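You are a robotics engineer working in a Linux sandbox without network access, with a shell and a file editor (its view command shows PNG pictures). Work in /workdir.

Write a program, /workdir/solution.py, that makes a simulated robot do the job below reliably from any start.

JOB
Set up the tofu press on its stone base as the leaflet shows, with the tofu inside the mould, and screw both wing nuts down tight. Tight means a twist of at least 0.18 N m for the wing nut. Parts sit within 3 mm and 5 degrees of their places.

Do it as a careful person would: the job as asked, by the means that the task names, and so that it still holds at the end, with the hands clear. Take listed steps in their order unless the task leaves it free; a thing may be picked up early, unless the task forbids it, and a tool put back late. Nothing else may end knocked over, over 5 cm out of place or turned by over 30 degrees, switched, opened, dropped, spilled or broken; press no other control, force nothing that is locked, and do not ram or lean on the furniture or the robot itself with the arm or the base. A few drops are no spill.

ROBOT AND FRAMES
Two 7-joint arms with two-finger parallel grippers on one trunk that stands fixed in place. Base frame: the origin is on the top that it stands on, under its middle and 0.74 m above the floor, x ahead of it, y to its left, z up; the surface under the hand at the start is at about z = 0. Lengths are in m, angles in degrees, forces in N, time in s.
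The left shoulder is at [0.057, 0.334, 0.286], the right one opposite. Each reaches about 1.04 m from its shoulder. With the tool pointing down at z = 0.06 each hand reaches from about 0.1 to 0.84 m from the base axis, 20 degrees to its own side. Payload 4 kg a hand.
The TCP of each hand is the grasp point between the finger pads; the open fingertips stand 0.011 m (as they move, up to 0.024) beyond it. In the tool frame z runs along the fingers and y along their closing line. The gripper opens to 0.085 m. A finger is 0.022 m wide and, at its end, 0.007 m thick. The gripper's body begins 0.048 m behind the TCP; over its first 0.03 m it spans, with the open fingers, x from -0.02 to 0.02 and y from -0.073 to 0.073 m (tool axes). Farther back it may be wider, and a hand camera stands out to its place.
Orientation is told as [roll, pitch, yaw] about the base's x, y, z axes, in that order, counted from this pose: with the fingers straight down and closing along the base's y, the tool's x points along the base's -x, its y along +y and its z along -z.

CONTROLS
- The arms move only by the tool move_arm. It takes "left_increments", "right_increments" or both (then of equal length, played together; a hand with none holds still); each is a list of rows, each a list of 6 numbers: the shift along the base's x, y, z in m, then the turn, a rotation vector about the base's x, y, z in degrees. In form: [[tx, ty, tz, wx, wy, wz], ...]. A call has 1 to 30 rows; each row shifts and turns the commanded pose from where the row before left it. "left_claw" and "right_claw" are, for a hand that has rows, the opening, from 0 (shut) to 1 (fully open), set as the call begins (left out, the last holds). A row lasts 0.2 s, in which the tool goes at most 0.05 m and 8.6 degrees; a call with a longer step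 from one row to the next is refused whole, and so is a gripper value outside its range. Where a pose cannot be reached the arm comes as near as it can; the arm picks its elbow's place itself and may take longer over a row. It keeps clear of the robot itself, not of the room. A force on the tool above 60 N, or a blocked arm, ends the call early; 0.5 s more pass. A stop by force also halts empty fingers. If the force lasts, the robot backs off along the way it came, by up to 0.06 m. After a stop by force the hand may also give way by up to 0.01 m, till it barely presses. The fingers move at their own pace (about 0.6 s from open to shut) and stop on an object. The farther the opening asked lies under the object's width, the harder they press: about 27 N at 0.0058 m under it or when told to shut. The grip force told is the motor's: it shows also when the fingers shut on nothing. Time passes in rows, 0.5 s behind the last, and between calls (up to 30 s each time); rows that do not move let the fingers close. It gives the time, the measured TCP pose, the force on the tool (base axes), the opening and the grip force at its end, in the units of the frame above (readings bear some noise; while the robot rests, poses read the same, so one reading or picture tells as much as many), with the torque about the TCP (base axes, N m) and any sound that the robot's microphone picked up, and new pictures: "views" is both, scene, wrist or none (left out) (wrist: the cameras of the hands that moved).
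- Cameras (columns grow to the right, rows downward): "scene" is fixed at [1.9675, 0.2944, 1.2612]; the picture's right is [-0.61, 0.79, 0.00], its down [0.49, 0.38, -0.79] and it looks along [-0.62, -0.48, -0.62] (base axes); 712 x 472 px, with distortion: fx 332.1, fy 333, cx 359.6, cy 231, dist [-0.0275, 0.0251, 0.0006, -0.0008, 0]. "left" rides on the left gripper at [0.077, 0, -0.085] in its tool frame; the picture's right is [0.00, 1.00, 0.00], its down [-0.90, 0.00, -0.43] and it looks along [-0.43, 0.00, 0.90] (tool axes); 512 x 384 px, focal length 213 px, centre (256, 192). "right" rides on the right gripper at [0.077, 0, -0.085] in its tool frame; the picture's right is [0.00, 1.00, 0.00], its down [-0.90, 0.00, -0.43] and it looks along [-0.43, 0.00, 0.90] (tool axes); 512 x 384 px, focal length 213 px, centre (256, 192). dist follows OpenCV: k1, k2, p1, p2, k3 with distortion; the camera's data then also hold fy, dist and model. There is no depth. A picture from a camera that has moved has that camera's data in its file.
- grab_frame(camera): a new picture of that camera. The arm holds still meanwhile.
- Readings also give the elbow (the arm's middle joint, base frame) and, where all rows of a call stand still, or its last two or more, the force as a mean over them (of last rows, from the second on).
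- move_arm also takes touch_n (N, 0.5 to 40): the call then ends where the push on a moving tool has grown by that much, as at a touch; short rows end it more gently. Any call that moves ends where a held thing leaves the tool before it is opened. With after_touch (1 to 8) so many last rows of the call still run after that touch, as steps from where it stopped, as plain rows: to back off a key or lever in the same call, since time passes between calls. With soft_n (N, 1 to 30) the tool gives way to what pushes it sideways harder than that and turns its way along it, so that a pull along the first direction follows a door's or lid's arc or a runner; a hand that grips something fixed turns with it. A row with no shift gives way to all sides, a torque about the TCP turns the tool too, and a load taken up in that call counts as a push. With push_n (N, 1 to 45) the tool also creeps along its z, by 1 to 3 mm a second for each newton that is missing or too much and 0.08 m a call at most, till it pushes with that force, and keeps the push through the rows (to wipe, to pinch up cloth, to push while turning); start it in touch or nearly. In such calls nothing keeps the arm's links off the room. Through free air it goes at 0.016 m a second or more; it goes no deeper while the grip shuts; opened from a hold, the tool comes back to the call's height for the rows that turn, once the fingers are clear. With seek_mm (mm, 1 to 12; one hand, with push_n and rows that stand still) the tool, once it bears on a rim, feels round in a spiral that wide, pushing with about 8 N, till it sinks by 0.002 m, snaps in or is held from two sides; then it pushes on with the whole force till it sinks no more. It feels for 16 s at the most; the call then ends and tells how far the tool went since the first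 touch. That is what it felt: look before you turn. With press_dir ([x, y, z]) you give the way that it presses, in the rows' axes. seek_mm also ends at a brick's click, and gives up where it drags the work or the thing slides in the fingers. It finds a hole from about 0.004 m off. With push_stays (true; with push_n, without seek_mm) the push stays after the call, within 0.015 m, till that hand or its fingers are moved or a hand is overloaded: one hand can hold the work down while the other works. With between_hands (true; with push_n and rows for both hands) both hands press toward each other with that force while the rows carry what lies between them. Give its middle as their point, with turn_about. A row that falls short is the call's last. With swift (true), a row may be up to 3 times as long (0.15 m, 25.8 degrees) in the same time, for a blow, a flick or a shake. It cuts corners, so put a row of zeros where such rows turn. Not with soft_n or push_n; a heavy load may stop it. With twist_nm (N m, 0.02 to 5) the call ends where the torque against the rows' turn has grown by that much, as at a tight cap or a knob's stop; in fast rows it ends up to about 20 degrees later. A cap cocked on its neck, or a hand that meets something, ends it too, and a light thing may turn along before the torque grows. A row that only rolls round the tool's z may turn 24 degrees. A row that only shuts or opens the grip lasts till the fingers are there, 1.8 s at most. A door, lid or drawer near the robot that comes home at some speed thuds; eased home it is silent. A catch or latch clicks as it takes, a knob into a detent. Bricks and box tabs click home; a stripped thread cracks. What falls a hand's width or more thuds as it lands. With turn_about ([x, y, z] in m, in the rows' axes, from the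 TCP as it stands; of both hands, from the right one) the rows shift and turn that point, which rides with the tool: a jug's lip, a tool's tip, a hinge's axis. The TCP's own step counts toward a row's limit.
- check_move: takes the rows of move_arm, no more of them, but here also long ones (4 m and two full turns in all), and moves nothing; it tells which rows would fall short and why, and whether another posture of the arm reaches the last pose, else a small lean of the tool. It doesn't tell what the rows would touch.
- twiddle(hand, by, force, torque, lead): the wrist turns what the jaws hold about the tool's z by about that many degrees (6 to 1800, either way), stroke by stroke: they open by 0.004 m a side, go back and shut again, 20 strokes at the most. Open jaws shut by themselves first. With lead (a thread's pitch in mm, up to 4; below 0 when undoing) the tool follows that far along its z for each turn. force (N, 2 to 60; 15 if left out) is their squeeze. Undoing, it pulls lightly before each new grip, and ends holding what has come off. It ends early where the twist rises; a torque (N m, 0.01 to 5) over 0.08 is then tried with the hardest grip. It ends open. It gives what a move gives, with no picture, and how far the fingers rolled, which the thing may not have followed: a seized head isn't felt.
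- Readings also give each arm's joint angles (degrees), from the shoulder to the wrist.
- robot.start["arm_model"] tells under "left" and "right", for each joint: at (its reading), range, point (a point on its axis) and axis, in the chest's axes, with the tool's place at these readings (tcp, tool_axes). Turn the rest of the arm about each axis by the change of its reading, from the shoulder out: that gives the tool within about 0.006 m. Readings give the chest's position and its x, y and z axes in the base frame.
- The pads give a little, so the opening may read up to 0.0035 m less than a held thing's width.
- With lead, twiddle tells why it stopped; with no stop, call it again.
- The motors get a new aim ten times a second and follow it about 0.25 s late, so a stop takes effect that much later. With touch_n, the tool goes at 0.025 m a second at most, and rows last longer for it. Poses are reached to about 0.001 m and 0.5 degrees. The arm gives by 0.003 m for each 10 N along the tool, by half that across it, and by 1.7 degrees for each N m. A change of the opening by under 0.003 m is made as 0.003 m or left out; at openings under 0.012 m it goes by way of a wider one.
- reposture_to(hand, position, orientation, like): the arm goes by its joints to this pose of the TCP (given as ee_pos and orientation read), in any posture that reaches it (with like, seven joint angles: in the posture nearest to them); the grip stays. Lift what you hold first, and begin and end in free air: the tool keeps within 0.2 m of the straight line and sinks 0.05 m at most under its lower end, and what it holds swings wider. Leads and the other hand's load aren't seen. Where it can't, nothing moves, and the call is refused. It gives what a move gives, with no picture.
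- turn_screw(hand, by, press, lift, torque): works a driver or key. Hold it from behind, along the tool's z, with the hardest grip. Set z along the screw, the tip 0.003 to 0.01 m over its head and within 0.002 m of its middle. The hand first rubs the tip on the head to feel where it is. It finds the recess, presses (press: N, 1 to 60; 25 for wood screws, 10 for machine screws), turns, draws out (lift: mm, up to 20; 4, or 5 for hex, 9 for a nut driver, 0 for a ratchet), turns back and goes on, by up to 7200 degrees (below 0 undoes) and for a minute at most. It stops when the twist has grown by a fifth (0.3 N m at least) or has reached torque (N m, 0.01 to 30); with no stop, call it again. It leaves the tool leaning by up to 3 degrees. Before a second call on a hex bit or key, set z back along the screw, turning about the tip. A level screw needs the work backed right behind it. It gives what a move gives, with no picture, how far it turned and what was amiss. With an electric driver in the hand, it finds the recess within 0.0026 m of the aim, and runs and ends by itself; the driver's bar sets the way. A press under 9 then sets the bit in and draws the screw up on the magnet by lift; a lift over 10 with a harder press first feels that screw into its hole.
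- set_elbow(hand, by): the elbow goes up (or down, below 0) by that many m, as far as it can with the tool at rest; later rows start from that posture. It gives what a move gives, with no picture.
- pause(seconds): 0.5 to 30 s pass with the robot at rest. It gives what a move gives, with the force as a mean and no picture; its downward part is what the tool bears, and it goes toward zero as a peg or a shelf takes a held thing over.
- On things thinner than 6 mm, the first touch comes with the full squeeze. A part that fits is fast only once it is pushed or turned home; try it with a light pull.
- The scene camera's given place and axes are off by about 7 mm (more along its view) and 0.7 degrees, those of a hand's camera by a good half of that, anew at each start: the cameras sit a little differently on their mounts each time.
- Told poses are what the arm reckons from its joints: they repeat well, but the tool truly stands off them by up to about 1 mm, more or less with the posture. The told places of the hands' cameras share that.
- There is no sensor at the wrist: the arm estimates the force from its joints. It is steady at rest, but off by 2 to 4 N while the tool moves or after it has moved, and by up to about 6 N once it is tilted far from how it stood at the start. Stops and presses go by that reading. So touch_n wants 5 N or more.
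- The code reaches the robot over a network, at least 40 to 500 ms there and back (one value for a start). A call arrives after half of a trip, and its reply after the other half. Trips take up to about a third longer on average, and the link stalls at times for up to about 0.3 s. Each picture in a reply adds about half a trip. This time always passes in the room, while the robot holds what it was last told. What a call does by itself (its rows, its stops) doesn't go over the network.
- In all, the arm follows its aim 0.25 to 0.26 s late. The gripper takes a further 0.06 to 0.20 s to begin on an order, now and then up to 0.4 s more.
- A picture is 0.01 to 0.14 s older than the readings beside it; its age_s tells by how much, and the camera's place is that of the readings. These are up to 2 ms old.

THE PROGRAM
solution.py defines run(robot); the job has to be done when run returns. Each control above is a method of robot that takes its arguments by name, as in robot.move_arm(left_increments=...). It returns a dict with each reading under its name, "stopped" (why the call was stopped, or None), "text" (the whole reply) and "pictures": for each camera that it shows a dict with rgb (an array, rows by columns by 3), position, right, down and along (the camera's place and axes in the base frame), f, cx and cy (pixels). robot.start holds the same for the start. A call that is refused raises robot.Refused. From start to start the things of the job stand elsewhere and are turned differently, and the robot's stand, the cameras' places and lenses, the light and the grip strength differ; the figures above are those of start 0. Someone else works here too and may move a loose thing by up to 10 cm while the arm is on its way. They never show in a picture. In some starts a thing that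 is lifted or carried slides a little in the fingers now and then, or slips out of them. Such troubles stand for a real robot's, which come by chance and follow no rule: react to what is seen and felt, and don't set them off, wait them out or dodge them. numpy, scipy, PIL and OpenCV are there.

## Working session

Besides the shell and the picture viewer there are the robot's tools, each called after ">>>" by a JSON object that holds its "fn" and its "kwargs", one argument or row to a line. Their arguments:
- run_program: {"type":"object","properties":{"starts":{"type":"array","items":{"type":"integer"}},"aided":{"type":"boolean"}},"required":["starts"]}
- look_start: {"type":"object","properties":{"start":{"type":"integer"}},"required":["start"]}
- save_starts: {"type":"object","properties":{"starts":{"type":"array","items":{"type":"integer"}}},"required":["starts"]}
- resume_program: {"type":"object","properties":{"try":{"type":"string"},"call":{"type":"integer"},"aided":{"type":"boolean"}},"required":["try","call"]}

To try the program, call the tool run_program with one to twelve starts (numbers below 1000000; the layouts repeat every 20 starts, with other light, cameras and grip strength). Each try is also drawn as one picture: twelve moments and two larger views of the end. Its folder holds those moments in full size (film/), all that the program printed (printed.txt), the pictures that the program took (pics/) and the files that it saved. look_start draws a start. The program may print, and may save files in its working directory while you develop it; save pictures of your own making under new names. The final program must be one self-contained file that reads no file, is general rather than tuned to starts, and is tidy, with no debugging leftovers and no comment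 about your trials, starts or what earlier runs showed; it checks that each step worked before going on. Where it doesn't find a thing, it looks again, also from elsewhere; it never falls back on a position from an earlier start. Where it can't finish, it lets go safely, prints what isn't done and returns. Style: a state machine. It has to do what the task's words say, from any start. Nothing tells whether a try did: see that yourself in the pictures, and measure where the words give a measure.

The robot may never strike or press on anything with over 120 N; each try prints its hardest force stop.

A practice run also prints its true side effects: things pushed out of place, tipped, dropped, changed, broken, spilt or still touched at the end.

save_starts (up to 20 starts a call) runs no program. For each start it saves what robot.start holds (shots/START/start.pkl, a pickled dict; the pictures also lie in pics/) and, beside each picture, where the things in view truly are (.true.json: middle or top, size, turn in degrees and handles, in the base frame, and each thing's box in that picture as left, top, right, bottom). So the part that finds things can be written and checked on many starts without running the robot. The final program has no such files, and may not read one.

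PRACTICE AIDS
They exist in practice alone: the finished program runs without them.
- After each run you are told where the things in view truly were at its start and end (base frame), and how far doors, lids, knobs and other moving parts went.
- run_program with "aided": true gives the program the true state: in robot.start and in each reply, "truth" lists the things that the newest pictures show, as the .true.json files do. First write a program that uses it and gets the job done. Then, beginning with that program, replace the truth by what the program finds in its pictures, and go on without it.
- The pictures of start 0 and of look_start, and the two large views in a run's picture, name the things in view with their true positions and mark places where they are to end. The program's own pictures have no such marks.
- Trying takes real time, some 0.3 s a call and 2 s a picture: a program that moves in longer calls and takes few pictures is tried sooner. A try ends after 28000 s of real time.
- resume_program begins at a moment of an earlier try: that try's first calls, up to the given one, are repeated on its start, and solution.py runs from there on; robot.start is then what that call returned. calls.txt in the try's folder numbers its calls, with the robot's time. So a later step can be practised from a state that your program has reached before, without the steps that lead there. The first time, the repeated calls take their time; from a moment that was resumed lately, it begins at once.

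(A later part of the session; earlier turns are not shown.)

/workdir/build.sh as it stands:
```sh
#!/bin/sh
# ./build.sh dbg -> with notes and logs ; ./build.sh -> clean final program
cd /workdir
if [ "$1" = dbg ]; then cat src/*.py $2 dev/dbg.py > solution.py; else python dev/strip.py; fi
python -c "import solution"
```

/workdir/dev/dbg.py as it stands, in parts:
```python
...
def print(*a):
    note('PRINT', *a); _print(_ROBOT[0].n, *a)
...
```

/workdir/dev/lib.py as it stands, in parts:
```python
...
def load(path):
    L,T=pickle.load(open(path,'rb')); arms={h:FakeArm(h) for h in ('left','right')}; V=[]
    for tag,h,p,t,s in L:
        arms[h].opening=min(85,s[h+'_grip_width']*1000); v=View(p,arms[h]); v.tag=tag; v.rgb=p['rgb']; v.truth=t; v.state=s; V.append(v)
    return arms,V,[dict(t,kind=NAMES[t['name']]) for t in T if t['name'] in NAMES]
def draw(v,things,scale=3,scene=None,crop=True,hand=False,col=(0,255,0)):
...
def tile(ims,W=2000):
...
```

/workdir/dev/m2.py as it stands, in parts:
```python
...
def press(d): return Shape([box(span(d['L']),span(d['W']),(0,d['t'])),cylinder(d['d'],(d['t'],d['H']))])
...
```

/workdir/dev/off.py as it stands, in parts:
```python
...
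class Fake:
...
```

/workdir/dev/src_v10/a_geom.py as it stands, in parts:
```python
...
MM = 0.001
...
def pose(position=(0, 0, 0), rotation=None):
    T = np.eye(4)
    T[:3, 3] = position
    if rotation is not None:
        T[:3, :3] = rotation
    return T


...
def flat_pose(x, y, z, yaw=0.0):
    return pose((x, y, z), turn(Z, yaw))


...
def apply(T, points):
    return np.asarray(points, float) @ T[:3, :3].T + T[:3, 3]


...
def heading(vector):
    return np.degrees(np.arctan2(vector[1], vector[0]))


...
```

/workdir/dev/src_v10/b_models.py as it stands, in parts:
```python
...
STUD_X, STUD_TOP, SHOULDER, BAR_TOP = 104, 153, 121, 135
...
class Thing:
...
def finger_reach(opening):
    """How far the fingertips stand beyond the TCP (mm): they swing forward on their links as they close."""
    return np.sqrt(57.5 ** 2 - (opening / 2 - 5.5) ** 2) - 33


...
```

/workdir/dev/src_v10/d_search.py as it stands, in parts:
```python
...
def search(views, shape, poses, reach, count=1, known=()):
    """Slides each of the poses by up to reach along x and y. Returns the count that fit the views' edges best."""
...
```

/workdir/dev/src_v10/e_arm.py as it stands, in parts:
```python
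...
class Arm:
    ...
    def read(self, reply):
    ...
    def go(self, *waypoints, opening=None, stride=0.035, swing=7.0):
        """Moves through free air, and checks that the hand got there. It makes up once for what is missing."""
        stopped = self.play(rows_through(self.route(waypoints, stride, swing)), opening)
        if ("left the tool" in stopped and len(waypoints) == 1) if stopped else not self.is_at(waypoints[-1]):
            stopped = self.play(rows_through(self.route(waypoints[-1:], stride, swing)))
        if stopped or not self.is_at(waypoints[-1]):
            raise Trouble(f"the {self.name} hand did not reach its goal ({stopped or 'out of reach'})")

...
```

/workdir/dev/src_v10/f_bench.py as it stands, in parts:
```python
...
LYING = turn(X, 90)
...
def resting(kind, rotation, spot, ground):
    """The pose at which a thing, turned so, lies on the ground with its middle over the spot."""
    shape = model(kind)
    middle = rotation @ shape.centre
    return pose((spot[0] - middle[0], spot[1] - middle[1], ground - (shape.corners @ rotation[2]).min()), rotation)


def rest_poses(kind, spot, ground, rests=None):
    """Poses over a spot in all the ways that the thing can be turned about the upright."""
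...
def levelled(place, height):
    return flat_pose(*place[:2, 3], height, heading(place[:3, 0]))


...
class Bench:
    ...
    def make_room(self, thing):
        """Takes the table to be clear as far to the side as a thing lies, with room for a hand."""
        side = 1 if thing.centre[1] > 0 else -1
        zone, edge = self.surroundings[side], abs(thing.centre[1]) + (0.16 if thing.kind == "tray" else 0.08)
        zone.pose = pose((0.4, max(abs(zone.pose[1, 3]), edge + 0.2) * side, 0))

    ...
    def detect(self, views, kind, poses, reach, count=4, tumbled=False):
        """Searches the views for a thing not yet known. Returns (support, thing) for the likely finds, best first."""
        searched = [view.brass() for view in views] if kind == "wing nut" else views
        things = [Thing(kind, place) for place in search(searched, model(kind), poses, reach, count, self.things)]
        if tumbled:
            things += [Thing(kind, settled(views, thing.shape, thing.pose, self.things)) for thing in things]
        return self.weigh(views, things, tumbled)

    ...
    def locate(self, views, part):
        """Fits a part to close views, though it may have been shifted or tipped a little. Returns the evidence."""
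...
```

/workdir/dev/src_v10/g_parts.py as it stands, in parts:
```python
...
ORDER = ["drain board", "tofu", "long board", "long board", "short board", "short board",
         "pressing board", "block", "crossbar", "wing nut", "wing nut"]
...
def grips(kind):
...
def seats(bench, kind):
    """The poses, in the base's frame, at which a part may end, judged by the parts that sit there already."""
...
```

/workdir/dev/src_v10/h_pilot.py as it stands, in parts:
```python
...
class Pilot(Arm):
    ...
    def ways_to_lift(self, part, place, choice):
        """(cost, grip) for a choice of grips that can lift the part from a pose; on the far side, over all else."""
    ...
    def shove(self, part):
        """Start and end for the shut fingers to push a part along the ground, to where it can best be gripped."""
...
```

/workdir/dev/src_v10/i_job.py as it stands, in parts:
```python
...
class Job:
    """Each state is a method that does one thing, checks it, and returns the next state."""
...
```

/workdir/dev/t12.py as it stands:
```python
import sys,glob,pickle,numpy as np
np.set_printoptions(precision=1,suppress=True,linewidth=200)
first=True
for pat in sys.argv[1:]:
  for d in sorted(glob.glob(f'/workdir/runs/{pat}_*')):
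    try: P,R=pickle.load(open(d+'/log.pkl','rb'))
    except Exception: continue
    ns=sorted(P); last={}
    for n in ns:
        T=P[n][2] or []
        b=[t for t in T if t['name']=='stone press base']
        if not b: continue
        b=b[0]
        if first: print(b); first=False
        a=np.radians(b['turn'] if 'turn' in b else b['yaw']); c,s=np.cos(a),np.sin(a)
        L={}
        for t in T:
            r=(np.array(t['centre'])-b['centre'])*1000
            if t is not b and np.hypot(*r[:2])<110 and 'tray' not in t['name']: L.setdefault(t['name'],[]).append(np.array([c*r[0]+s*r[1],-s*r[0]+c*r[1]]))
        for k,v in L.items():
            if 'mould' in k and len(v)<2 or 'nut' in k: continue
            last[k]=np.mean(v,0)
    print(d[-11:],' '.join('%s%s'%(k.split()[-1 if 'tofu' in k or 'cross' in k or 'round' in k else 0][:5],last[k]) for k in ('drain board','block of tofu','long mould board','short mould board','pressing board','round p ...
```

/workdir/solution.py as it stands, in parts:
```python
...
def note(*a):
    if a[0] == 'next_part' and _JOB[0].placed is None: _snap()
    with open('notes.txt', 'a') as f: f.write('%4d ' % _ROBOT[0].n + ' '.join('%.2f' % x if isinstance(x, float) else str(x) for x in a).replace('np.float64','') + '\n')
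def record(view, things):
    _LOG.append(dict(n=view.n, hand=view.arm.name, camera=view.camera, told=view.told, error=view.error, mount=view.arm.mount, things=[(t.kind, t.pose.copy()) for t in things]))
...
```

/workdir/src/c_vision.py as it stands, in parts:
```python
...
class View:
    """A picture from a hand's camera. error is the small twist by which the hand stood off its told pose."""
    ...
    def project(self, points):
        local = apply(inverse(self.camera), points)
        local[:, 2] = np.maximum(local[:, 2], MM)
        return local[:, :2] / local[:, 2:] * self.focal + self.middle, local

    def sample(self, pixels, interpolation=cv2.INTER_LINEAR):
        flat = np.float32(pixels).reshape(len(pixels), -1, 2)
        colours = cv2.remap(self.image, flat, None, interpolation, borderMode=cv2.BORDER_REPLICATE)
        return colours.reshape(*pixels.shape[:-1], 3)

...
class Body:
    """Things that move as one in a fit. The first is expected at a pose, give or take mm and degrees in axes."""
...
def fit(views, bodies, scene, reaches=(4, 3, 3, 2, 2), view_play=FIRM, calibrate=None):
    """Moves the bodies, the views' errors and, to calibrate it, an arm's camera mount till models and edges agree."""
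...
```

```bash
cd /workdir; grep -i "examine\|found\|share\|evidence\|close" runs/065_start119/notes.txt | cut -c1-170 | head -60; python dev/t12.py 065 | tail -4
```

```text
  62 examine ['drain board']
  68 examine 0.81 [ 625.94 -289.68   19.32] [0. 0. 1.] T[-2  0  0]/0
 112 examine ['tofu']
 118 examine 0.74 [ 511.96 -335.16   23.47] [ 0. -0.  1.] T[-2  0  0]/0
 165 examine ['long board']
 171 examine 0.88 [540.06 281.38  34.43] [-0.    0.01  1.  ] T[ 0 -1  1]/0
 231 examine ['long board']
 237 examine 0.87 [490.22 281.39  34.01] [-0.  0.  1.] T[ 0 -1  1]/0
 291 examine ['short board']
 297 examine 0.83 [640.49 281.42  34.39] [0. 0. 1.] T[ 0 -1  1]/0
 367 examine ['short board']
 373 examine 0.87 [590.43 281.43  34.55] [-0.  0.  1.] T[ 0 -1  0]/0
 436 examine ['pressing board']
 442 examine 0.88 [ 304.45 -262.38   18.27] [0.   0.01 1.  ] T[-1  0  1]/0
 482 examine ['block']
 488 examine 0.97 [ 434.15 -353.66   24.07] [-0. -0.  1.] T[-1  1 -1]/0
 535 examine ['crossbar']
 541 examine 0.94 [525.35 401.44  19.48] [0.   0.02 1.  ] T[ 0 -1  1]/0
 638 examine ['wing nut']
 644 examine 0.86 [414.   343.98  12.64] [-0.2   0.98  0.04] T[ 0 -1  1]/90
 813 examine ['wing nut']
 819 examine 0.77 [ 462.34 -214.14   13.32] [0.3  0.95 0.01] T[0 0 1]/90
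65_start119 drain[0.5 0.9] tofu[0.5 0.9] long[-0.  0.] short[-0.2 -0.4] press[0.5 0.9] block[0.5 0.9]
65_start244 drain[0. 0.] tofu[0. 0.] long[-0.1  0.5] short[-0.2  1. ] press[0. 0.] block[ 0.2 -1. ]
65_start256 drain[-1.3 -0.5] tofu[-1.3 -0.5] long[-0.9  0.4] short[ 0. -0.] press[-2.2 -0.1] block[-1.3 -0.5]
65_start276 drain[-0.5  1.3] tofu[-0.9  0.4] long[-0.1  1.1] short[0.4 0.9] press[-0.5  1.3] block[-0.9  0.4]
```

```bash
cd /workdir && ./build.sh && cp -r src dev/src_v11 && cp solution.py dev/solution_v11.py && diff dev/solution_v10.py solution.py; grep -c "DBG\|note(\|record(\|pickle" solution.py; awk 'length>120' solution.py | wc -l
```

```text
unused local likely_slides score
unused local likely_slides score
319a320,322
> MID_GREY, BURNT_OUT = 110, 245
> 
> 
326c329
<         self.image = cv2.GaussianBlur(np.float32(picture["rgb"]) / 110, (0, 0), 0.6)
---
>         self.image = cv2.GaussianBlur(np.float32(picture["rgb"]) / MID_GREY, (0, 0), 0.6)
362a366,372
>     def hues(self, colours, haze):
>         """Redness, yellowness and brightness against the stone's grey. Yellow with its red burnt out is reddish."""
>         red, green, blue = np.moveaxis(colours / self.arm.grey + haze, -1, 0)
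>         redness, yellowness = np.log(red / green), np.log(green / blue)
>         is_burnt = (colours[..., 0] > BURNT_OUT / MID_GREY) & (yellowness > 0.1)
>         return np.array([np.where(is_burnt, np.maximum(redness, 0.15), redness), yellowness, green])
> 
366,367c376,377
<         red, green, blue = cv2.split(np.log(np.float32(self.image / self.arm.grey) + 0.05))
<         view.image = cv2.merge([np.clip(brassiness(red - green, green - blue), 0.1, 0.4)] * 3)
---
>         redness, yellowness, _ = np.float32(self.hues(self.image, 0.05))
>         view.image = cv2.merge([np.clip(brassiness(redness, yellowness), 0.1, 0.4)] * 3)
448,449c458,459
<     """A thing's redness, yellowness and brightness at points all over it, against the grey of the stone."""
<     colours = [np.zeros((0, 3))]
---
>     """A thing's hues at points all over it."""
>     hues = [np.zeros((3, 0))]
454,456c464,465
<             colours.append(view.sample(view.project(points)[0]) / view.arm.grey)
<     red, green, blue = np.vstack(colours).T + 0.01
<     return np.log(red / green), np.log(green / blue), green
---
>             hues.append(view.hues(view.sample(view.project(points)[0]), 0.01))
>     return np.hstack(hues)
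0
0
```

>>> {"fn": "run_program", "kwargs": {
  "starts": [300,301,302,303,304,305,306]
}}

```text
start 300: the program ran to its end; ended at 1817 s after 929 calls; force stops 0; side effects: none; picture: runs/066_start300/film.png
truly, at the start (base frame, m): stone press base middle [0.471, 0.059, 0.076], turned -20.0 degrees; drain board middle [0.558, -0.219, 0.019], turned 88.0 degrees; block of tofu middle [0.444, -0.264, 0.023], turned 88.0 degrees; pressing board middle [0.363, -0.261, 0.024], turned 88.0 degrees; round pressure block middle [0.446, -0.144, 0.023], turned 88.0 degrees; press crossbar middle [0.474, 0.45, 0.02], turned -180.0 degrees; long mould board middle [0.489, 0.33, 0.035], turned 90.0 degrees; short mould board middle [0.589, 0.33, 0.035], turned 90.0 degrees; long mould board middle [0.439, 0.33, 0.035], turned 90.0 degrees; short mould board middle [0.539, 0.33, 0.035], turned 90.0 degrees; wing nut middle [0.378, -0.115, 0.014], turned 25.0 degrees; wing nut middle [0.342, 0.364, 0.014], turned -170.0 degrees; tofu tray middle [0.478, -0.216, 0.007], turned 88.0 degrees; mould board tray middle [0.474, 0.365, 0.009], turned 90.0 degrees; tofu press leaflet middle [0.184, -0.015, 0.133], turned 93.0 degrees
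truly, at the end (base frame, m): stone press base middle [0.471, 0.059, 0.076], turned -20.0 degrees; drain board middle [0.471, 0.058, 0.036], turned -20.0 degrees; pressing board middle [0.471, 0.058, 0.092], turned 160.0 degrees; round pressure block middle [0.47, 0.058, 0.102], turned 59.0 degrees; press crossbar middle [0.471, 0.058, 0.127], turned 160.0 degrees; long mould board middle [0.459, 0.026, 0.06], turned 159.0 degrees; short mould board middle [0.522, 0.039, 0.06], turned 70.0 degrees; long mould board middle [0.482, 0.09, 0.06], turned 160.0 degrees; short mould board middle [0.42, 0.077, 0.06], turned 70.0 degrees; wing nut middle [0.569, 0.023, 0.146], turned 3.0 degrees; wing nut middle [0.374, 0.095, 0.146], turned 165.0 degrees; tofu tray middle [0.478, -0.216, 0.007], turned 88.0 degrees; mould board tray middle [0.474, 0.365, 0.009], turned 90.0 degrees; patchwork cloth middle [0.27, 0.633, 0.024], its own corners [[0.267, 0.645, 0.006], [0.3, 0.749, 0.006], [0.241, 0.596, 0.031], [0.301, 0.58, 0.014]], 15% lying open; flat bamboo basket middle [0.295, 0.645, 0.018], turned 90.0 degrees
The press is set up and both nuts are tight.

start 301: the program ran to its end; ended at 1699 s after 1025 calls; force stops 0; side effects: none; picture: runs/066_start301/film.png
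truly, at the start (base frame, m): stone press base middle [0.501, 0.011, 0.076], turned 166.0 degrees; drain board middle [0.622, -0.267, 0.019], turned 93.0 degrees; block of tofu middle [0.513, -0.323, 0.023], turned 93.0 degrees; pressing board middle [0.432, -0.327, 0.024], turned 93.0 degrees; round pressure block middle [0.317, -0.356, 0.018], turned 30.0 degrees; press crossbar middle [0.525, 0.4, 0.02], turned -180.0 degrees; long mould board middle [0.54, 0.28, 0.035], turned 90.0 degrees; short mould board middle [0.64, 0.28, 0.035], turned 90.0 degrees; long mould board middle [0.49, 0.28, 0.035], turned 90.0 degrees; short mould board middle [0.59, 0.28, 0.035], turned 90.0 degrees; wing nut middle [0.413, -0.171, 0.014], turned 108.0 degrees; wing nut middle [0.442, 0.32, 0.014], turned 24.0 degrees; tofu press leaflet middle [0.233, 0.017, 0.133], turned 91.0 degrees; tofu tray middle [0.542, -0.271, 0.007], turned 93.0 degrees; mould board tray middle [0.525, 0.315, 0.009], turned 90.0 degrees
truly, at the end (base frame, m): stone press base middle [0.502, 0.011, 0.076], turned 166.0 degrees; drain board middle [0.502, 0.011, 0.036], turned 166.0 degrees; pressing board middle [0.502, 0.01, 0.093], turned 166.0 degrees; round pressure block middle [0.501, 0.011, 0.102], turned 11.0 degrees; press crossbar middle [0.502, 0.01, 0.127], turned 166.0 degrees; long mould board middle [0.51, 0.044, 0.06], turned 166.0 degrees; short mould board middle [0.449, 0.024, 0.06], turned 76.0 degrees; long mould board middle [0.494, -0.022, 0.06], turned 166.0 degrees; short mould board middle [0.556, -0.002, 0.06], turned 76.0 degrees; wing nut middle [0.401, 0.035, 0.146], turned 73.0 degrees; wing nut middle [0.603, -0.013, 0.146], turned -33.0 degrees; patchwork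 cloth middle [0.32, 0.583, 0.024], its own corners [[0.317, 0.595, 0.006], [0.35, 0.699, 0.006], [0.291, 0.547, 0.031], [0.352, 0.53, 0.014]], 15% lying open; flat bamboo basket middle [0.345, 0.595, 0.018], turned 90.0 degrees; mould board tray middle [0.525, 0.315, 0.009], turned 90.0 degrees; tofu tray middle [0.542, -0.271, 0.007], turned 93.0 degrees
The press is set up and both nuts are tight.

start 302: the program ran to its end; ended at 1939 s after 1164 calls; force stops 0; side effects: none; picture: runs/066_start302/film.png
truly, at the start (base frame, m): stone press base middle [0.501, 0.053, 0.076], turned 171.0 degrees; drain board middle [0.579, -0.257, 0.019], turned 91.0 degrees; block of tofu middle [0.468, -0.31, 0.023], turned 91.0 degrees; pressing board middle [0.287, -0.287, 0.019], turned 132.0 degrees; round pressure block middle [0.479, -0.182, 0.023], turned 123.0 degrees; press crossbar middle [0.475, 0.45, 0.02], turned -180.0 degrees; long mould board middle [0.49, 0.33, 0.035], turned 90.0 degrees; short mould board middle [0.59, 0.33, 0.035], turned 90.0 degrees; long mould board middle [0.44, 0.33, 0.035], turned 90.0 degrees; short mould board middle [0.54, 0.33, 0.035], turned 90.0 degrees; wing nut middle [0.354, -0.16, 0.014], turned 177.0 degrees; wing nut middle [0.403, 0.335, 0.014], turned 67.0 degrees; mould board tray middle [0.475, 0.365, 0.009], turned 90.0 degrees; tofu tray middle [0.499, -0.259, 0.007], turned 91.0 degrees; tofu press leaflet middle [0.186, 0.041, 0.133], turned 91.0 degrees; patchwork cloth middle [0.271, 0.633, 0.024], its own corners [[0.268, 0.645, 0.006], [0.3, 0.749, 0.006], [0.241, 0.596, 0.031], [0.302, 0.58, 0.014]], 15% lying open
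truly, at the end (base frame, m): stone press base middle [0.501, 0.053, 0.076], turned 171.0 degrees; drain board middle [0.501, 0.052, 0.036], turned -9.0 degrees; pressing board middle [0.502, 0.052, 0.093], turned -9.0 degrees; round pressure block middle [0.502, 0.052, 0.102], turned 105.0 degrees; press crossbar middle [0.502, 0.052, 0.127], turned 171.0 degrees; long mould board middle [0.507, 0.085, 0.06], turned 171.0 degrees; short mould board middle [0.556, 0.042, 0.06], turned 80.0 degrees; long mould board middle [0.496, 0.018, 0.06], turned 171.0 degrees; short mould board middle [0.447, 0.06, 0.06], turned 80.0 degrees; wing nut middle [0.604, 0.036, 0.146], turned 131.0 degrees; wing nut middle [0.398, 0.069, 0.146], turned 37.0 degrees; mould board tray middle [0.475, 0.365, 0.009], turned 90.0 degrees; patchwork cloth middle [0.271, 0.633, 0.024], its own corners [[0.268, 0.645, 0.006], [0.3, 0.749, 0.006], [0.241, 0.596, 0.031], [0.302, 0.58, 0.014]], 15% lying open; flat bamboo basket middle [0.295, 0.645, 0.018], turned 90.0 degrees; tofu tray middle [0.499, -0.259, 0.007], turned 91.0 degrees
drain board: the fingers met something
short board: the left hand did not reach its goal (stopped in row 6 (left hand): the held thing left the tool; the commanded pose is now the measured one)
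crossbar: the left hand did not reach its goal (stopped in row 4 (left hand): the held thing left the tool; the commanded pose is now the measured one)
The press is set up and both nuts are tight.

start 303: the program ran to its end; ended at 1603 s after 1039 calls; force stops 0; side effects: none; picture: runs/066_start303/film.png
truly, at the start (base frame, m): stone press base middle [0.524, 0.03, 0.076], turned 96.0 degrees; drain board middle [0.606, -0.285, 0.019], turned 87.0 degrees; block of tofu middle [0.492, -0.329, 0.023], turned 87.0 degrees; pressing board middle [0.411, -0.324, 0.024], turned 87.0 degrees; round pressure block middle [0.502, -0.188, 0.023], turned -48.0 degrees; press crossbar middle [0.525, 0.4, 0.02], turned -180.0 degrees; long mould board middle [0.54, 0.28, 0.035], turned 90.0 degrees; short mould board middle [0.64, 0.28, 0.035], turned 90.0 degrees; long mould board middle [0.49, 0.28, 0.035], turned 90.0 degrees; short mould board middle [0.59, 0.28, 0.035], turned 90.0 degrees; wing nut middle [0.427, -0.223, 0.014], turned -101.0 degrees; wing nut middle [0.416, 0.238, 0.014], turned 10.0 degrees; tofu press leaflet middle [0.24, 0.02, 0.133], turned 90.0 degrees; mould board tray middle [0.525, 0.315, 0.009], turned 90.0 degrees; tofu tray middle [0.526, -0.281, 0.007], turned 87.0 degrees
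truly, at the end (base frame, m): stone press base middle [0.523, 0.03, 0.076], turned 96.0 degrees; drain board middle [0.523, 0.03, 0.036], turned 96.0 degrees; pressing board middle [0.523, 0.031, 0.093], turned 97.0 degrees; round pressure block middle [0.524, 0.031, 0.102], turned -19.0 degrees; press crossbar middle [0.523, 0.031, 0.128], turned 96.0 degrees; long mould board middle [0.49, 0.026, 0.06], turned 96.0 degrees; short mould board middle [0.518, 0.085, 0.06], turned -174.0 degrees; long mould board middle [0.558, 0.033, 0.06], turned 96.0 degrees; short mould board middle [0.53, -0.025, 0.06], turned -174.0 degrees; wing nut middle [0.423, -0.126, 0.009], turned 17.0 degrees; wing nut middle [0.535, -0.073, 0.146], turned -44.0 degrees; patchwork cloth middle [0.32, 0.583, 0.024], its own corners [[0.317, 0.595, 0.006], [0.35, 0.699, 0.006], [0.291, 0.547, 0.031], [0.352, 0.53, 0.014]], 15% lying open; flat bamboo basket middle [0.345, 0.595, 0.018], turned 90.0 degrees; mould board tray middle [0.525, 0.315, 0.009], turned 90.0 degrees; tofu tray middle [0.526, -0.281, 0.007], turned 87.0 degrees
pressing board: it is not seen between the fingers
wing nut: the right hand did not reach its goal (stopped in row 16 (right hand): the held thing left the tool; the commanded pose is now the measured one)
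wing nut: no grip is free
wing nut: no grip is free
wing nut: no grip is free
wing nut: no grip is free
wing nut: no grip is free
wing nut: no grip is free
wing nut: no grip is free
wing nut: no grip is free
Not done: wing nut.

start 304: the program ran to its end; ended at 1619 s after 980 calls; force stops 0; side effects: none; picture: runs/066_start304/film.png
truly, at the start (base frame, m): stone press base middle [0.513, -0.023, 0.076], turned 168.0 degrees; drain board middle [0.57, -0.319, 0.019], turned 92.0 degrees; block of tofu middle [0.459, -0.372, 0.023], turned 92.0 degrees; pressing board middle [0.378, -0.374, 0.024], turned 92.0 degrees; round pressure block middle [0.453, -0.252, 0.023], turned 92.0 degrees; press crossbar middle [0.475, 0.35, 0.02], turned -180.0 degrees; long mould board middle [0.49, 0.23, 0.035], turned 90.0 degrees; short mould board middle [0.59, 0.23, 0.035], turned 90.0 degrees; long mould board middle [0.44, 0.23, 0.035], turned 90.0 degrees; short mould board middle [0.54, 0.23, 0.035], turned 90.0 degrees; wing nut middle [0.258, -0.3, 0.009], turned -87.0 degrees; wing nut middle [0.34, 0.16, 0.014], turned 29.0 degrees; mould board tray middle [0.475, 0.265, 0.009], turned 90.0 degrees; tofu tray middle [0.49, -0.321, 0.007], turned 92.0 degrees; patchwork cloth middle [0.27, 0.533, 0.024], its own corners [[0.267, 0.545, 0.006], [0.3, 0.649, 0.006], [0.241, 0.496, 0.031], [0.302, 0.48, 0.014]], 15% lying open; tofu press leaflet middle [0.184, 0.001, 0.133], turned 93.0 degrees
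truly, at the end (base frame, m): stone press base middle [0.513, -0.023, 0.076], turned 168.0 degrees; drain board middle [0.513, -0.024, 0.036], turned 168.0 degrees; pressing board middle [0.514, -0.023, 0.093], turned 168.0 degrees; round pressure block middle [0.514, -0.023, 0.102], turned 83.0 degrees; press crossbar middle [0.514, -0.023, 0.127], turned 168.0 degrees; long mould board middle [0.507, -0.057, 0.06], turned 168.0 degrees; short mould board middle [0.46, -0.013, 0.06], turned 79.0 degrees; long mould board middle [0.52, 0.009, 0.06], turned 168.0 degrees; short mould board middle [0.567, -0.035, 0.06], turned 79.0 degrees; wing nut middle [0.412, -0.001, 0.146], turned -135.0 degrees; wing nut middle [0.615, -0.045, 0.146], turned 4.0 degrees; patchwork cloth middle [0.27, 0.533, 0.024], its own corners [[0.267, 0.545, 0.006], [0.3, 0.649, 0.006], [0.241, 0.496, 0.031], [0.302, 0.48, 0.014]], 15% lying open; flat bamboo basket middle [0.295, 0.545, 0.018], turned 90.0 degrees; tofu tray middle [0.49, -0.321, 0.007], turned 92.0 degrees; mould board tray middle [0.475, 0.265, 0.009], turned 90.0 degrees
The press is set up and both nuts are tight.

start 305: the program ran to its end; ended at 1759 s after 939 calls; force stops 0; side effects: none; picture: runs/066_start305/film.png
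truly, at the start (base frame, m): stone press base middle [0.512, 0.013, 0.076], turned -166.0 degrees; drain board middle [0.603, -0.258, 0.019], turned 102.0 degrees; block of tofu middle [0.504, -0.33, 0.023], turned 102.0 degrees; pressing board middle [0.296, -0.265, 0.019], turned -168.0 degrees; round pressure block middle [0.476, -0.214, 0.023], turned 102.0 degrees; press crossbar middle [0.525, 0.4, 0.02], turned -180.0 degrees; long mould board middle [0.54, 0.28, 0.035], turned 90.0 degrees; short mould board middle [0.64, 0.28, 0.035], turned 90.0 degrees; long mould board middle [0.49, 0.28, 0.035], turned 90.0 degrees; short mould board middle [0.59, 0.28, 0.035], turned 90.0 degrees; wing nut middle [0.407, -0.197, 0.014], turned 117.0 degrees; wing nut middle [0.298, 0.286, 0.009], turned 40.0 degrees; mould board tray middle [0.525, 0.315, 0.009], turned 90.0 degrees; tofu press leaflet middle [0.24, 0.02, 0.133], turned 90.0 degrees; tofu tray middle [0.525, -0.275, 0.007], turned 102.0 degrees; patchwork cloth middle [0.32, 0.583, 0.024], its own corners [[0.317, 0.595, 0.006], [0.35, 0.699, 0.006], [0.291, 0.547, 0.031], [0.352, 0.53, 0.014]], 15% lying open
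truly, at the end (base frame, m): stone press base middle [0.512, 0.013, 0.076], turned -166.0 degrees; drain board middle [0.512, 0.013, 0.036], turned -166.0 degrees; pressing board middle [0.513, 0.013, 0.093], turned -166.0 degrees; round pressure block middle [0.512, 0.013, 0.102], turned 113.0 degrees; press crossbar middle [0.512, 0.013, 0.127], turned -166.0 degrees; long mould board middle [0.503, 0.045, 0.06], turned -166.0 degrees; short mould board middle [0.459, -0.001, 0.06], turned 104.0 degrees; long mould board middle [0.52, -0.021, 0.06], turned -166.0 degrees; short mould board middle [0.565, 0.025, 0.06], turned 104.0 degrees; wing nut middle [0.613, 0.037, 0.146], turned 93.0 degrees; wing nut middle [0.411, -0.012, 0.146], turned 40.0 degrees; patchwork cloth middle [0.32, 0.583, 0.024], its own corners [[0.317, 0.595, 0.006], [0.35, 0.699, 0.006], [0.291, 0.547, 0.031], [0.352, 0.53, 0.014]], 15% lying open; flat bamboo basket middle [0.345, 0.595, 0.018], turned 90.0 degrees; mould board tray middle [0.525, 0.315, 0.009], turned 90.0 degrees; tofu tray middle [0.525, -0.275, 0.007], turned 102.0 degrees
The press is set up and both nuts are tight.

start 306: the program ran to its end; ended at 1884 s after 978 calls; force stops 0; side effects: none; picture: runs/066_start306/film.png
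truly, at the start (base frame, m): stone press base middle [0.468, -0.024, 0.076], turned -92.0 degrees; drain board middle [0.57, -0.316, 0.019], turned 95.0 degrees; block of tofu middle [0.462, -0.375, 0.023], turned 95.0 degrees; pressing board middle [0.381, -0.381, 0.024], turned 95.0 degrees; round pressure block middle [0.467, -0.262, 0.023], turned 90.0 degrees; press crossbar middle [0.547, 0.369, 0.02], turned -175.0 degrees; long mould board middle [0.49, 0.23, 0.035], turned 90.0 degrees; short mould board middle [0.59, 0.23, 0.035], turned 90.0 degrees; long mould board middle [0.44, 0.23, 0.035], turned 90.0 degrees; short mould board middle [0.54, 0.23, 0.035], turned 90.0 degrees; wing nut middle [0.346, -0.295, 0.014], turned 165.0 degrees; wing nut middle [0.383, 0.167, 0.014], turned -29.0 degrees; mould board tray middle [0.475, 0.265, 0.009], turned 90.0 degrees; tofu tray middle [0.49, -0.323, 0.007], turned 95.0 degrees; tofu press leaflet middle [0.199, -0.037, 0.133], turned 89.0 degrees
truly, at the end (base frame, m): stone press base middle [0.468, -0.024, 0.076], turned -92.0 degrees; drain board middle [0.468, -0.024, 0.036], turned 88.0 degrees; pressing board middle [0.468, -0.024, 0.093], turned 87.0 degrees; round pressure block middle [0.467, -0.024, 0.102], turned 117.0 degrees; press crossbar middle [0.469, -0.023, 0.127], turned 88.0 degrees; long mould board middle [0.502, -0.025, 0.06], turned 87.0 degrees; short mould board middle [0.465, -0.079, 0.06], turned 178.0 degrees; long mould board middle [0.434, -0.022, 0.06], turned 87.0 degrees; short mould board middle [0.471, 0.031, 0.06], turned 178.0 degrees; wing nut middle [0.472, 0.08, 0.146], turned 145.0 degrees; wing nut middle [0.464, -0.128, 0.146], turned 154.0 degrees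; patchwork cloth middle [0.27, 0.533, 0.024], its own corners [[0.267, 0.545, 0.006], [0.3, 0.649, 0.006], [0.241, 0.496, 0.031], [0.302, 0.48, 0.014]], 15% lying open; flat bamboo basket middle [0.295, 0.545, 0.018], turned 90.0 degrees; tofu tray middle [0.49, -0.323, 0.007], turned 95.0 degrees; mould board tray middle [0.475, 0.265, 0.009], turned 90.0 degrees
The press is set up and both nuts are tight.
```

```bash
cd /workdir; ls runs/066_start303/pics/*.png | sed 's/.*\///' | sort -n | tail -42 | tr '\n' ' '; python - <<'E'
import glob,cv2,numpy as np
ps=sorted(glob.glob('runs/066_start303/pics/*.png'),key=lambda s:int(s.split('/')[-1].split('_')[0]))
ims=[]
for p in ps[-30:-24]:
    im=cv2.imread(p); cv2.putText(im,p.split('/')[-1],(5,20),0,0.6,(0,255,255),2); ims.append(im)
cv2.imwrite('v/s.png',np.vstack([np.hstack(ims[i:i+3]) for i in range(0,6,3)]))
E
```

```text
936_right.png 939_right.png 942_right.png 952_right.png 955_right.png 958_right.png 967_right.png 970_right.png 973_right.png 982_right.png 985_right.png 988_right.png 998_right.png 1001_right.png 1004_right.png 1013_right.png 1016_right.png 1019_right.png 1028_right.png 1031_right.png 1034_right.png 1038_right.png 1041_right.png 1044_right.png 1047_right.png 1050_right.png 1053_right.png 1056_right.png 1059_right.png 1062_right.png 1065_right.png 1068_right.png 1071_right.png 1074_right.png 1077_right.png 1080_right.png 1083_right.png 1086_right.png 1089_right.png 1093_right.png 1096_right.png 1099_right.png 
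```

View /workdir/v/s.png

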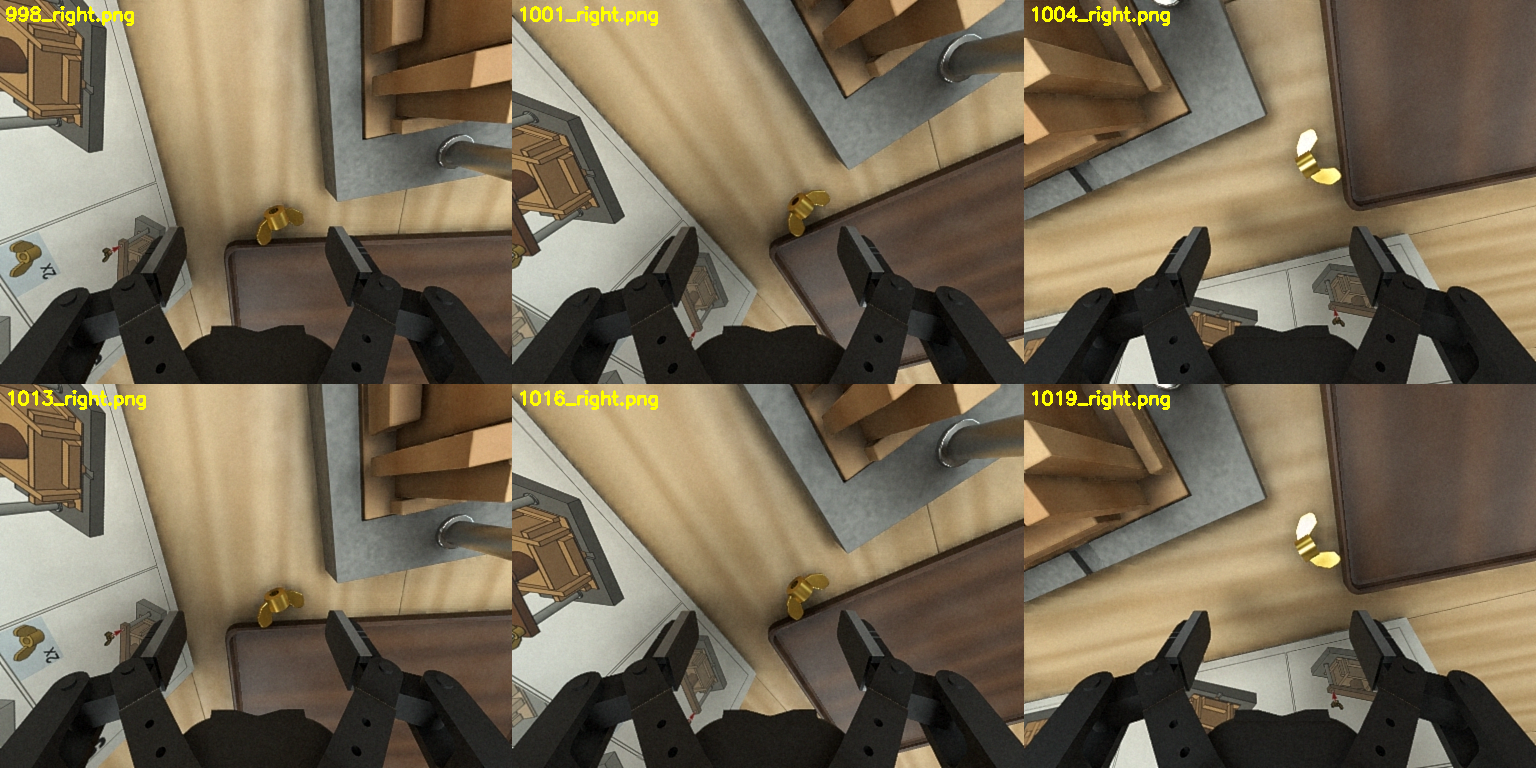

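```bash
cd /workdir && python - <<'E'
import glob,cv2,numpy as np
ps=sorted(glob.glob('runs/066_start303/pics/*.png'),key=lambda s:int(s.split('/')[-1].split('_')[0]))
ps=[p for p in ps if 860<int(p.split('/')[-1].split('_')[0])<1000]
print([p.split('/')[-1][:-4] for p in ps])
ims=[]
for p in ps:
    im=cv2.resize(cv2.imread(p),None,fx=.5,fy=.5,interpolation=cv2.INTER_AREA); cv2.putText(im,p.split('/')[-1],(5,15),0,0.5,(0,255,255),1); ims.append(im)
while len(ims)%6: ims.append(ims[0]*0)
cv2.imwrite('v/s.png',np.vstack([np.hstack(ims[i:i+6]) for i in range(0,len(ims),6)]))
E
sed -n 840,925p runs/066_start303/calls.txt | awk '{printf "%s:%s ", $1, substr($4,1,4)}'
```

```text
['866_right', '869_right', '873_right', '876_right', '879_right', '884_right', '896_right', '899_right', '902_right', '906_right', '909_right', '912_right', '921_right', '924_right', '927_right', '936_right', '939_right', '942_right', '952_right', '955_right', '958_right', '967_right', '970_right', '973_right', '982_right', '985_right', '988_right', '998_right']
840:chec 841:move 842:grab 843:chec 844:move 845:grab 846:chec 847:move 848:grab 849:chec 850:move 851:grab 852:chec 853:move 854:grab 855:chec 856:move 857:move 858:move 859:move 860:move 861:chec 862:move 863:grab 864:chec 865:move 866:grab 867:chec 868:move 869:grab 870:chec 871:move 872:move 873:move 874:move 875:move 876:chec 877:move 878:grab 879:chec 880:move 881:grab 882:chec 883:move 884:grab 885:chec 886:move 887:move 888:move 889:move 890:move 891:chec 892:move 893:grab 894:chec 895:move 896:grab 897:chec 898:move 899:grab 900:chec 901:move 902:move 903:move 904:move 905:move 906:chec 907:move 908:grab 909:chec 910:move 911:grab 912:chec 913:move 914:grab 915:chec 916:move 917:move 918:move 919:move 920:move 921:chec 922:move 923:grab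 924:chec 925:move 
```

View /workdir/v/s.png

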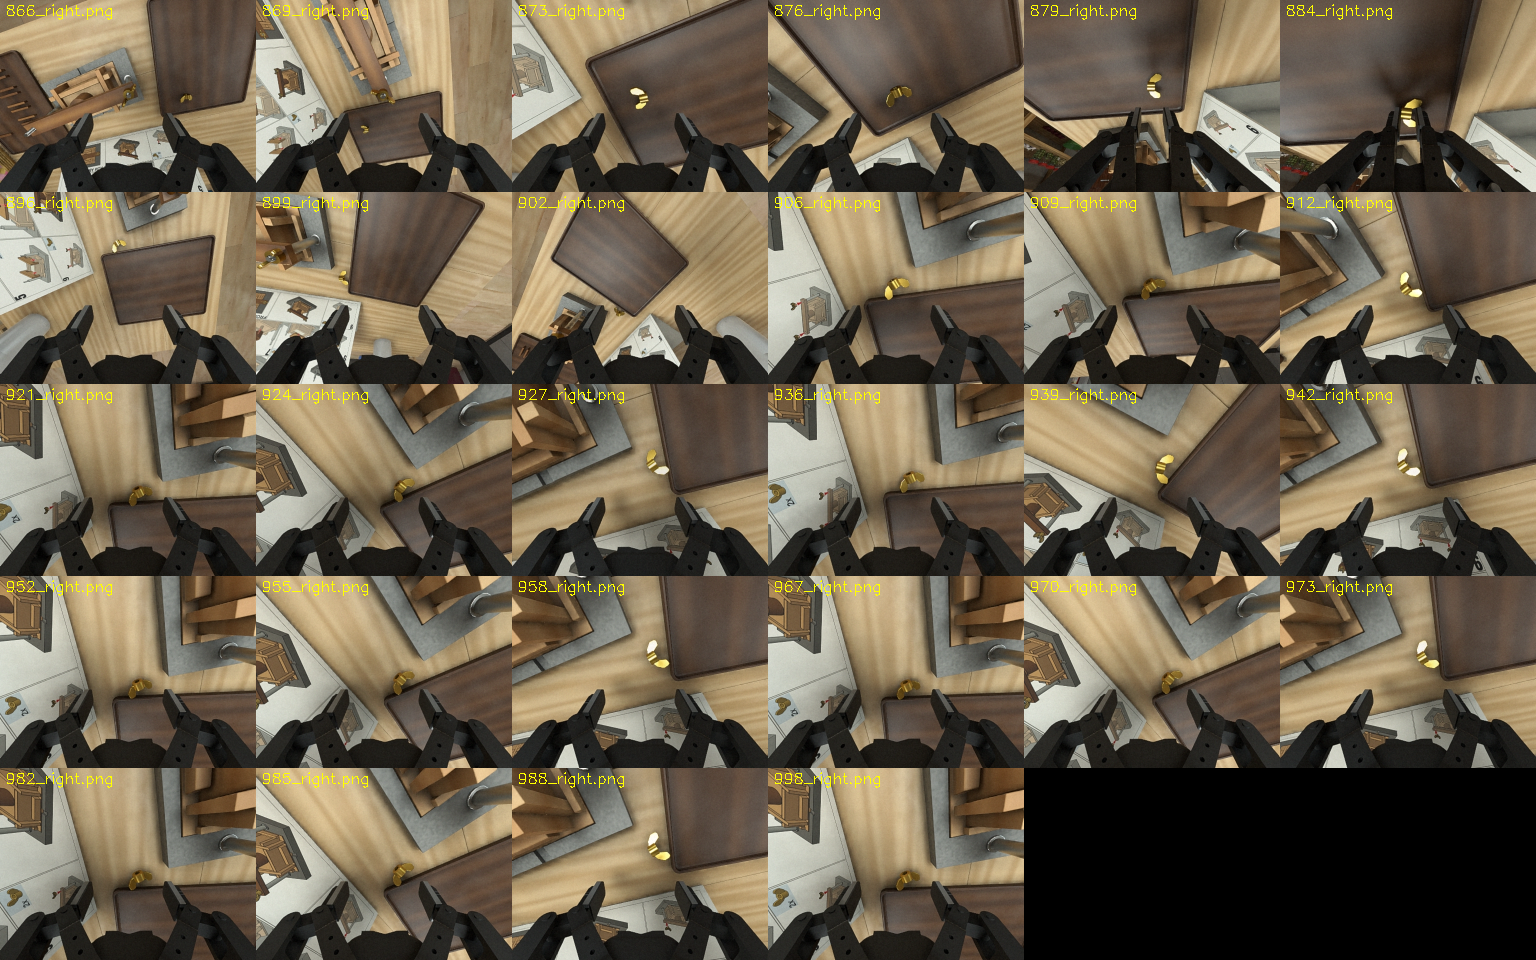

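```bash
cd /workdir && cat > dev/t16.py <<'E'
exec(open('/workdir/dev/off.py').read())
import json
RUN='066_start303'
def views_of(ns,arm):
    V=[]
    for n in ns:
        p=json.load(open(f'/workdir/runs/{RUN}/pics/{n:03d}_{arm.name}.json')); p['rgb']=cv2.imread(f'/workdir/runs/{RUN}/pics/{n:03d}_{arm.name}.png')[:,:,::-1]
        v=View(p,arm); v.rgb=p['rgb']; V.append(v)
    return V
def setup():
    j=Job(Fake()); b=j.bench; j.uncalibrated=[]; j.todo=['wing nut']
    for a in j.arms: a.go(a.parking,opening=85); a.is_tangled=False
    arm=j.arm=j.arms[0]
    ns=sorted(int(p.split('/')[-1].split('_')[0]) for p in glob.glob(f'/workdir/runs/{RUN}/pics/*right.png'))
    C=views_of(ns[4:10],arm)
    base=Thing('base',flat_pose(.523,.03,0,96)); body=Body([base],(30,30,.7),(.05,.05,10))
    for view in C:
        poses = [levelled(base.pose, 0) @ flat_pose(0, 0, 0, swing) for swing in (-2, 0, 2)]
        view.error[:3] = base.pose[:3, 3] - search([view], base.shape, poses, 0.03)[0][:3, 3]
    fit(C,[body],[],reaches=(7,6,5,4,3,3),view_play=(6,.5)); fit(C,[body],[],reaches=(3,3,2,2,2,2),calibrate=arm)
    arm.outline_margin=1.5*MM
    arm.grey=np.median(np.vstack([v.sample(v.project(apply(base.pose, base.shape.core[:16]))[0]) for v in C]),0)
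    b.press=[base]
    V=views_of(ns[1:4],arm)
    for kind, poses, reach in (("leaflet", [flat_pose(0.2, 0, 0, yaw) for yaw in range(70, 111, 2)], 0.16),("tray", rest_poses("tray", (0.48, -0.29), 0), 0.2)):
        b.furnishings+=[b.detect(V,kind,poses,reach,6)[0][1]]
    b.furnishings.append(Thing('tray',flat_pose(.525,.315,0,90)))
    for kind in ORDER[:-1]:
        S=[base.pose@s for s in seats(b,kind)]
        if kind=='wing nut': S=[flat_pose(.535,-.073,BAR_TOP*MM,-44)]
        b.press.append(Thing(kind,S[0]))
    for t in b.things: b.make_room(t)
    return j
if __name__=='__main__':
    j=setup(); b=j.bench; arm=j.arm
    for t in b.furnishings: print(t.kind,t.pose[:3,3],heading(t.pose[:3,0]))
    nut=j.part=Thing('wing nut',resting('wing nut',LYING,(.423,-.128),0)); b.loose=[nut]
    ims=[];P=[]
    for ns in ((906,909,912),(921,924,927),(936,939,942),(952,955,958),(1028,1031,1034)):
        V=views_of(ns,arm); s=b.locate(V,nut); print(ns,round(s,2),nut.centre*1000,nut.pose[:3,2],nut.pose[2,0]); P.append(nut.pose)
        ims.append(draw(V[2],[nut]+b.furnishings[1:2],2,crop=False)[200:520,460:800])
        st,en=arm.shove(nut); tip=lambda p:apply(p,finger_reach(0)*MM*Z)*1000
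        print('  shove',tip(st),tip(en),st[:3,2],st[:3,1])
        print('  lifts',[len(list(a.ways_to_lift(nut,nut.pose,grips('wing nut')))) for a in j.arms])
    cv2.imwrite('/workdir/v/s.png',tile(ims)); pickle.dump(P,open('/workdir/v/nut303.pkl','wb'))
E
python dev/t16.py
```

```text
leaflet [0.24 0.02 0.  ] 90.14312429809087
tray [ 0.53 -0.28 -0.  ] 86.9168968937098
tray [0.53 0.32 0.  ] 89.99999999999999
   fits [0.97 0.32 0.96 0.39 0.95]
(906, 909, 912) 0.97 [ 431.79 -127.91    9.38] [ 0.34 -0.94  0.05] -0.30640918146338825
  shove [ 447.48 -155.08   15.04] [ 423.48 -113.51   15.04] [ 0.    0.24 -0.97] [ 0.5  -0.84 -0.21]
  lifts [0, 0]
   fits [0.96 0.98 0.98 0.38 0.99]
(921, 924, 927) 0.99 [ 431.39 -127.91    8.97] [ 0.32 -0.94  0.07] -0.35665042004895636
  shove [ 457.28 -153.79   14.48] [ 423.34 -119.85   14.48] [ 0.24 -0.   -0.97] [ 0.69 -0.71  0.17]
  lifts [0, 0]
   fits [0.94 0.25 0.91 0.27 0.9 ]
(936, 939, 942) 0.94 [ 422.5  -124.93    8.44] [ 0.3  -0.95  0.01] -0.2957956602912873
  shove [ 438.61 -152.83   14.58] [ 414.61 -111.26   14.58] [ 0.    0.24 -0.97] [ 0.5  -0.84 -0.21]
  lifts [0, 0]
   fits [0.99 0.95 0.95 0.4  0.95]
(952, 955, 958) 0.99 [ 422.92 -124.49    9.29] [ 0.3  -0.95  0.  ] -0.29690729788726195
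  shove [ 439.03 -152.39   15.51] [ 415.03 -110.82   15.51] [ 0.    0.24 -0.97] [ 0.5  -0.84 -0.21]
  lifts [0, 0]
   fits [0.99 0.95 0.95 0.41 0.95]
(1028, 1031, 1034) 0.99 [ 422.78 -124.57    9.16] [ 0.3  -0.95  0.02] -0.3039447561405009
  shove [ 438.93 -152.54   15.23] [ 414.93 -110.98   15.23] [ 0.    0.24 -0.97] [ 0.5  -0.84 -0.21]
  lifts [0, 0]
```

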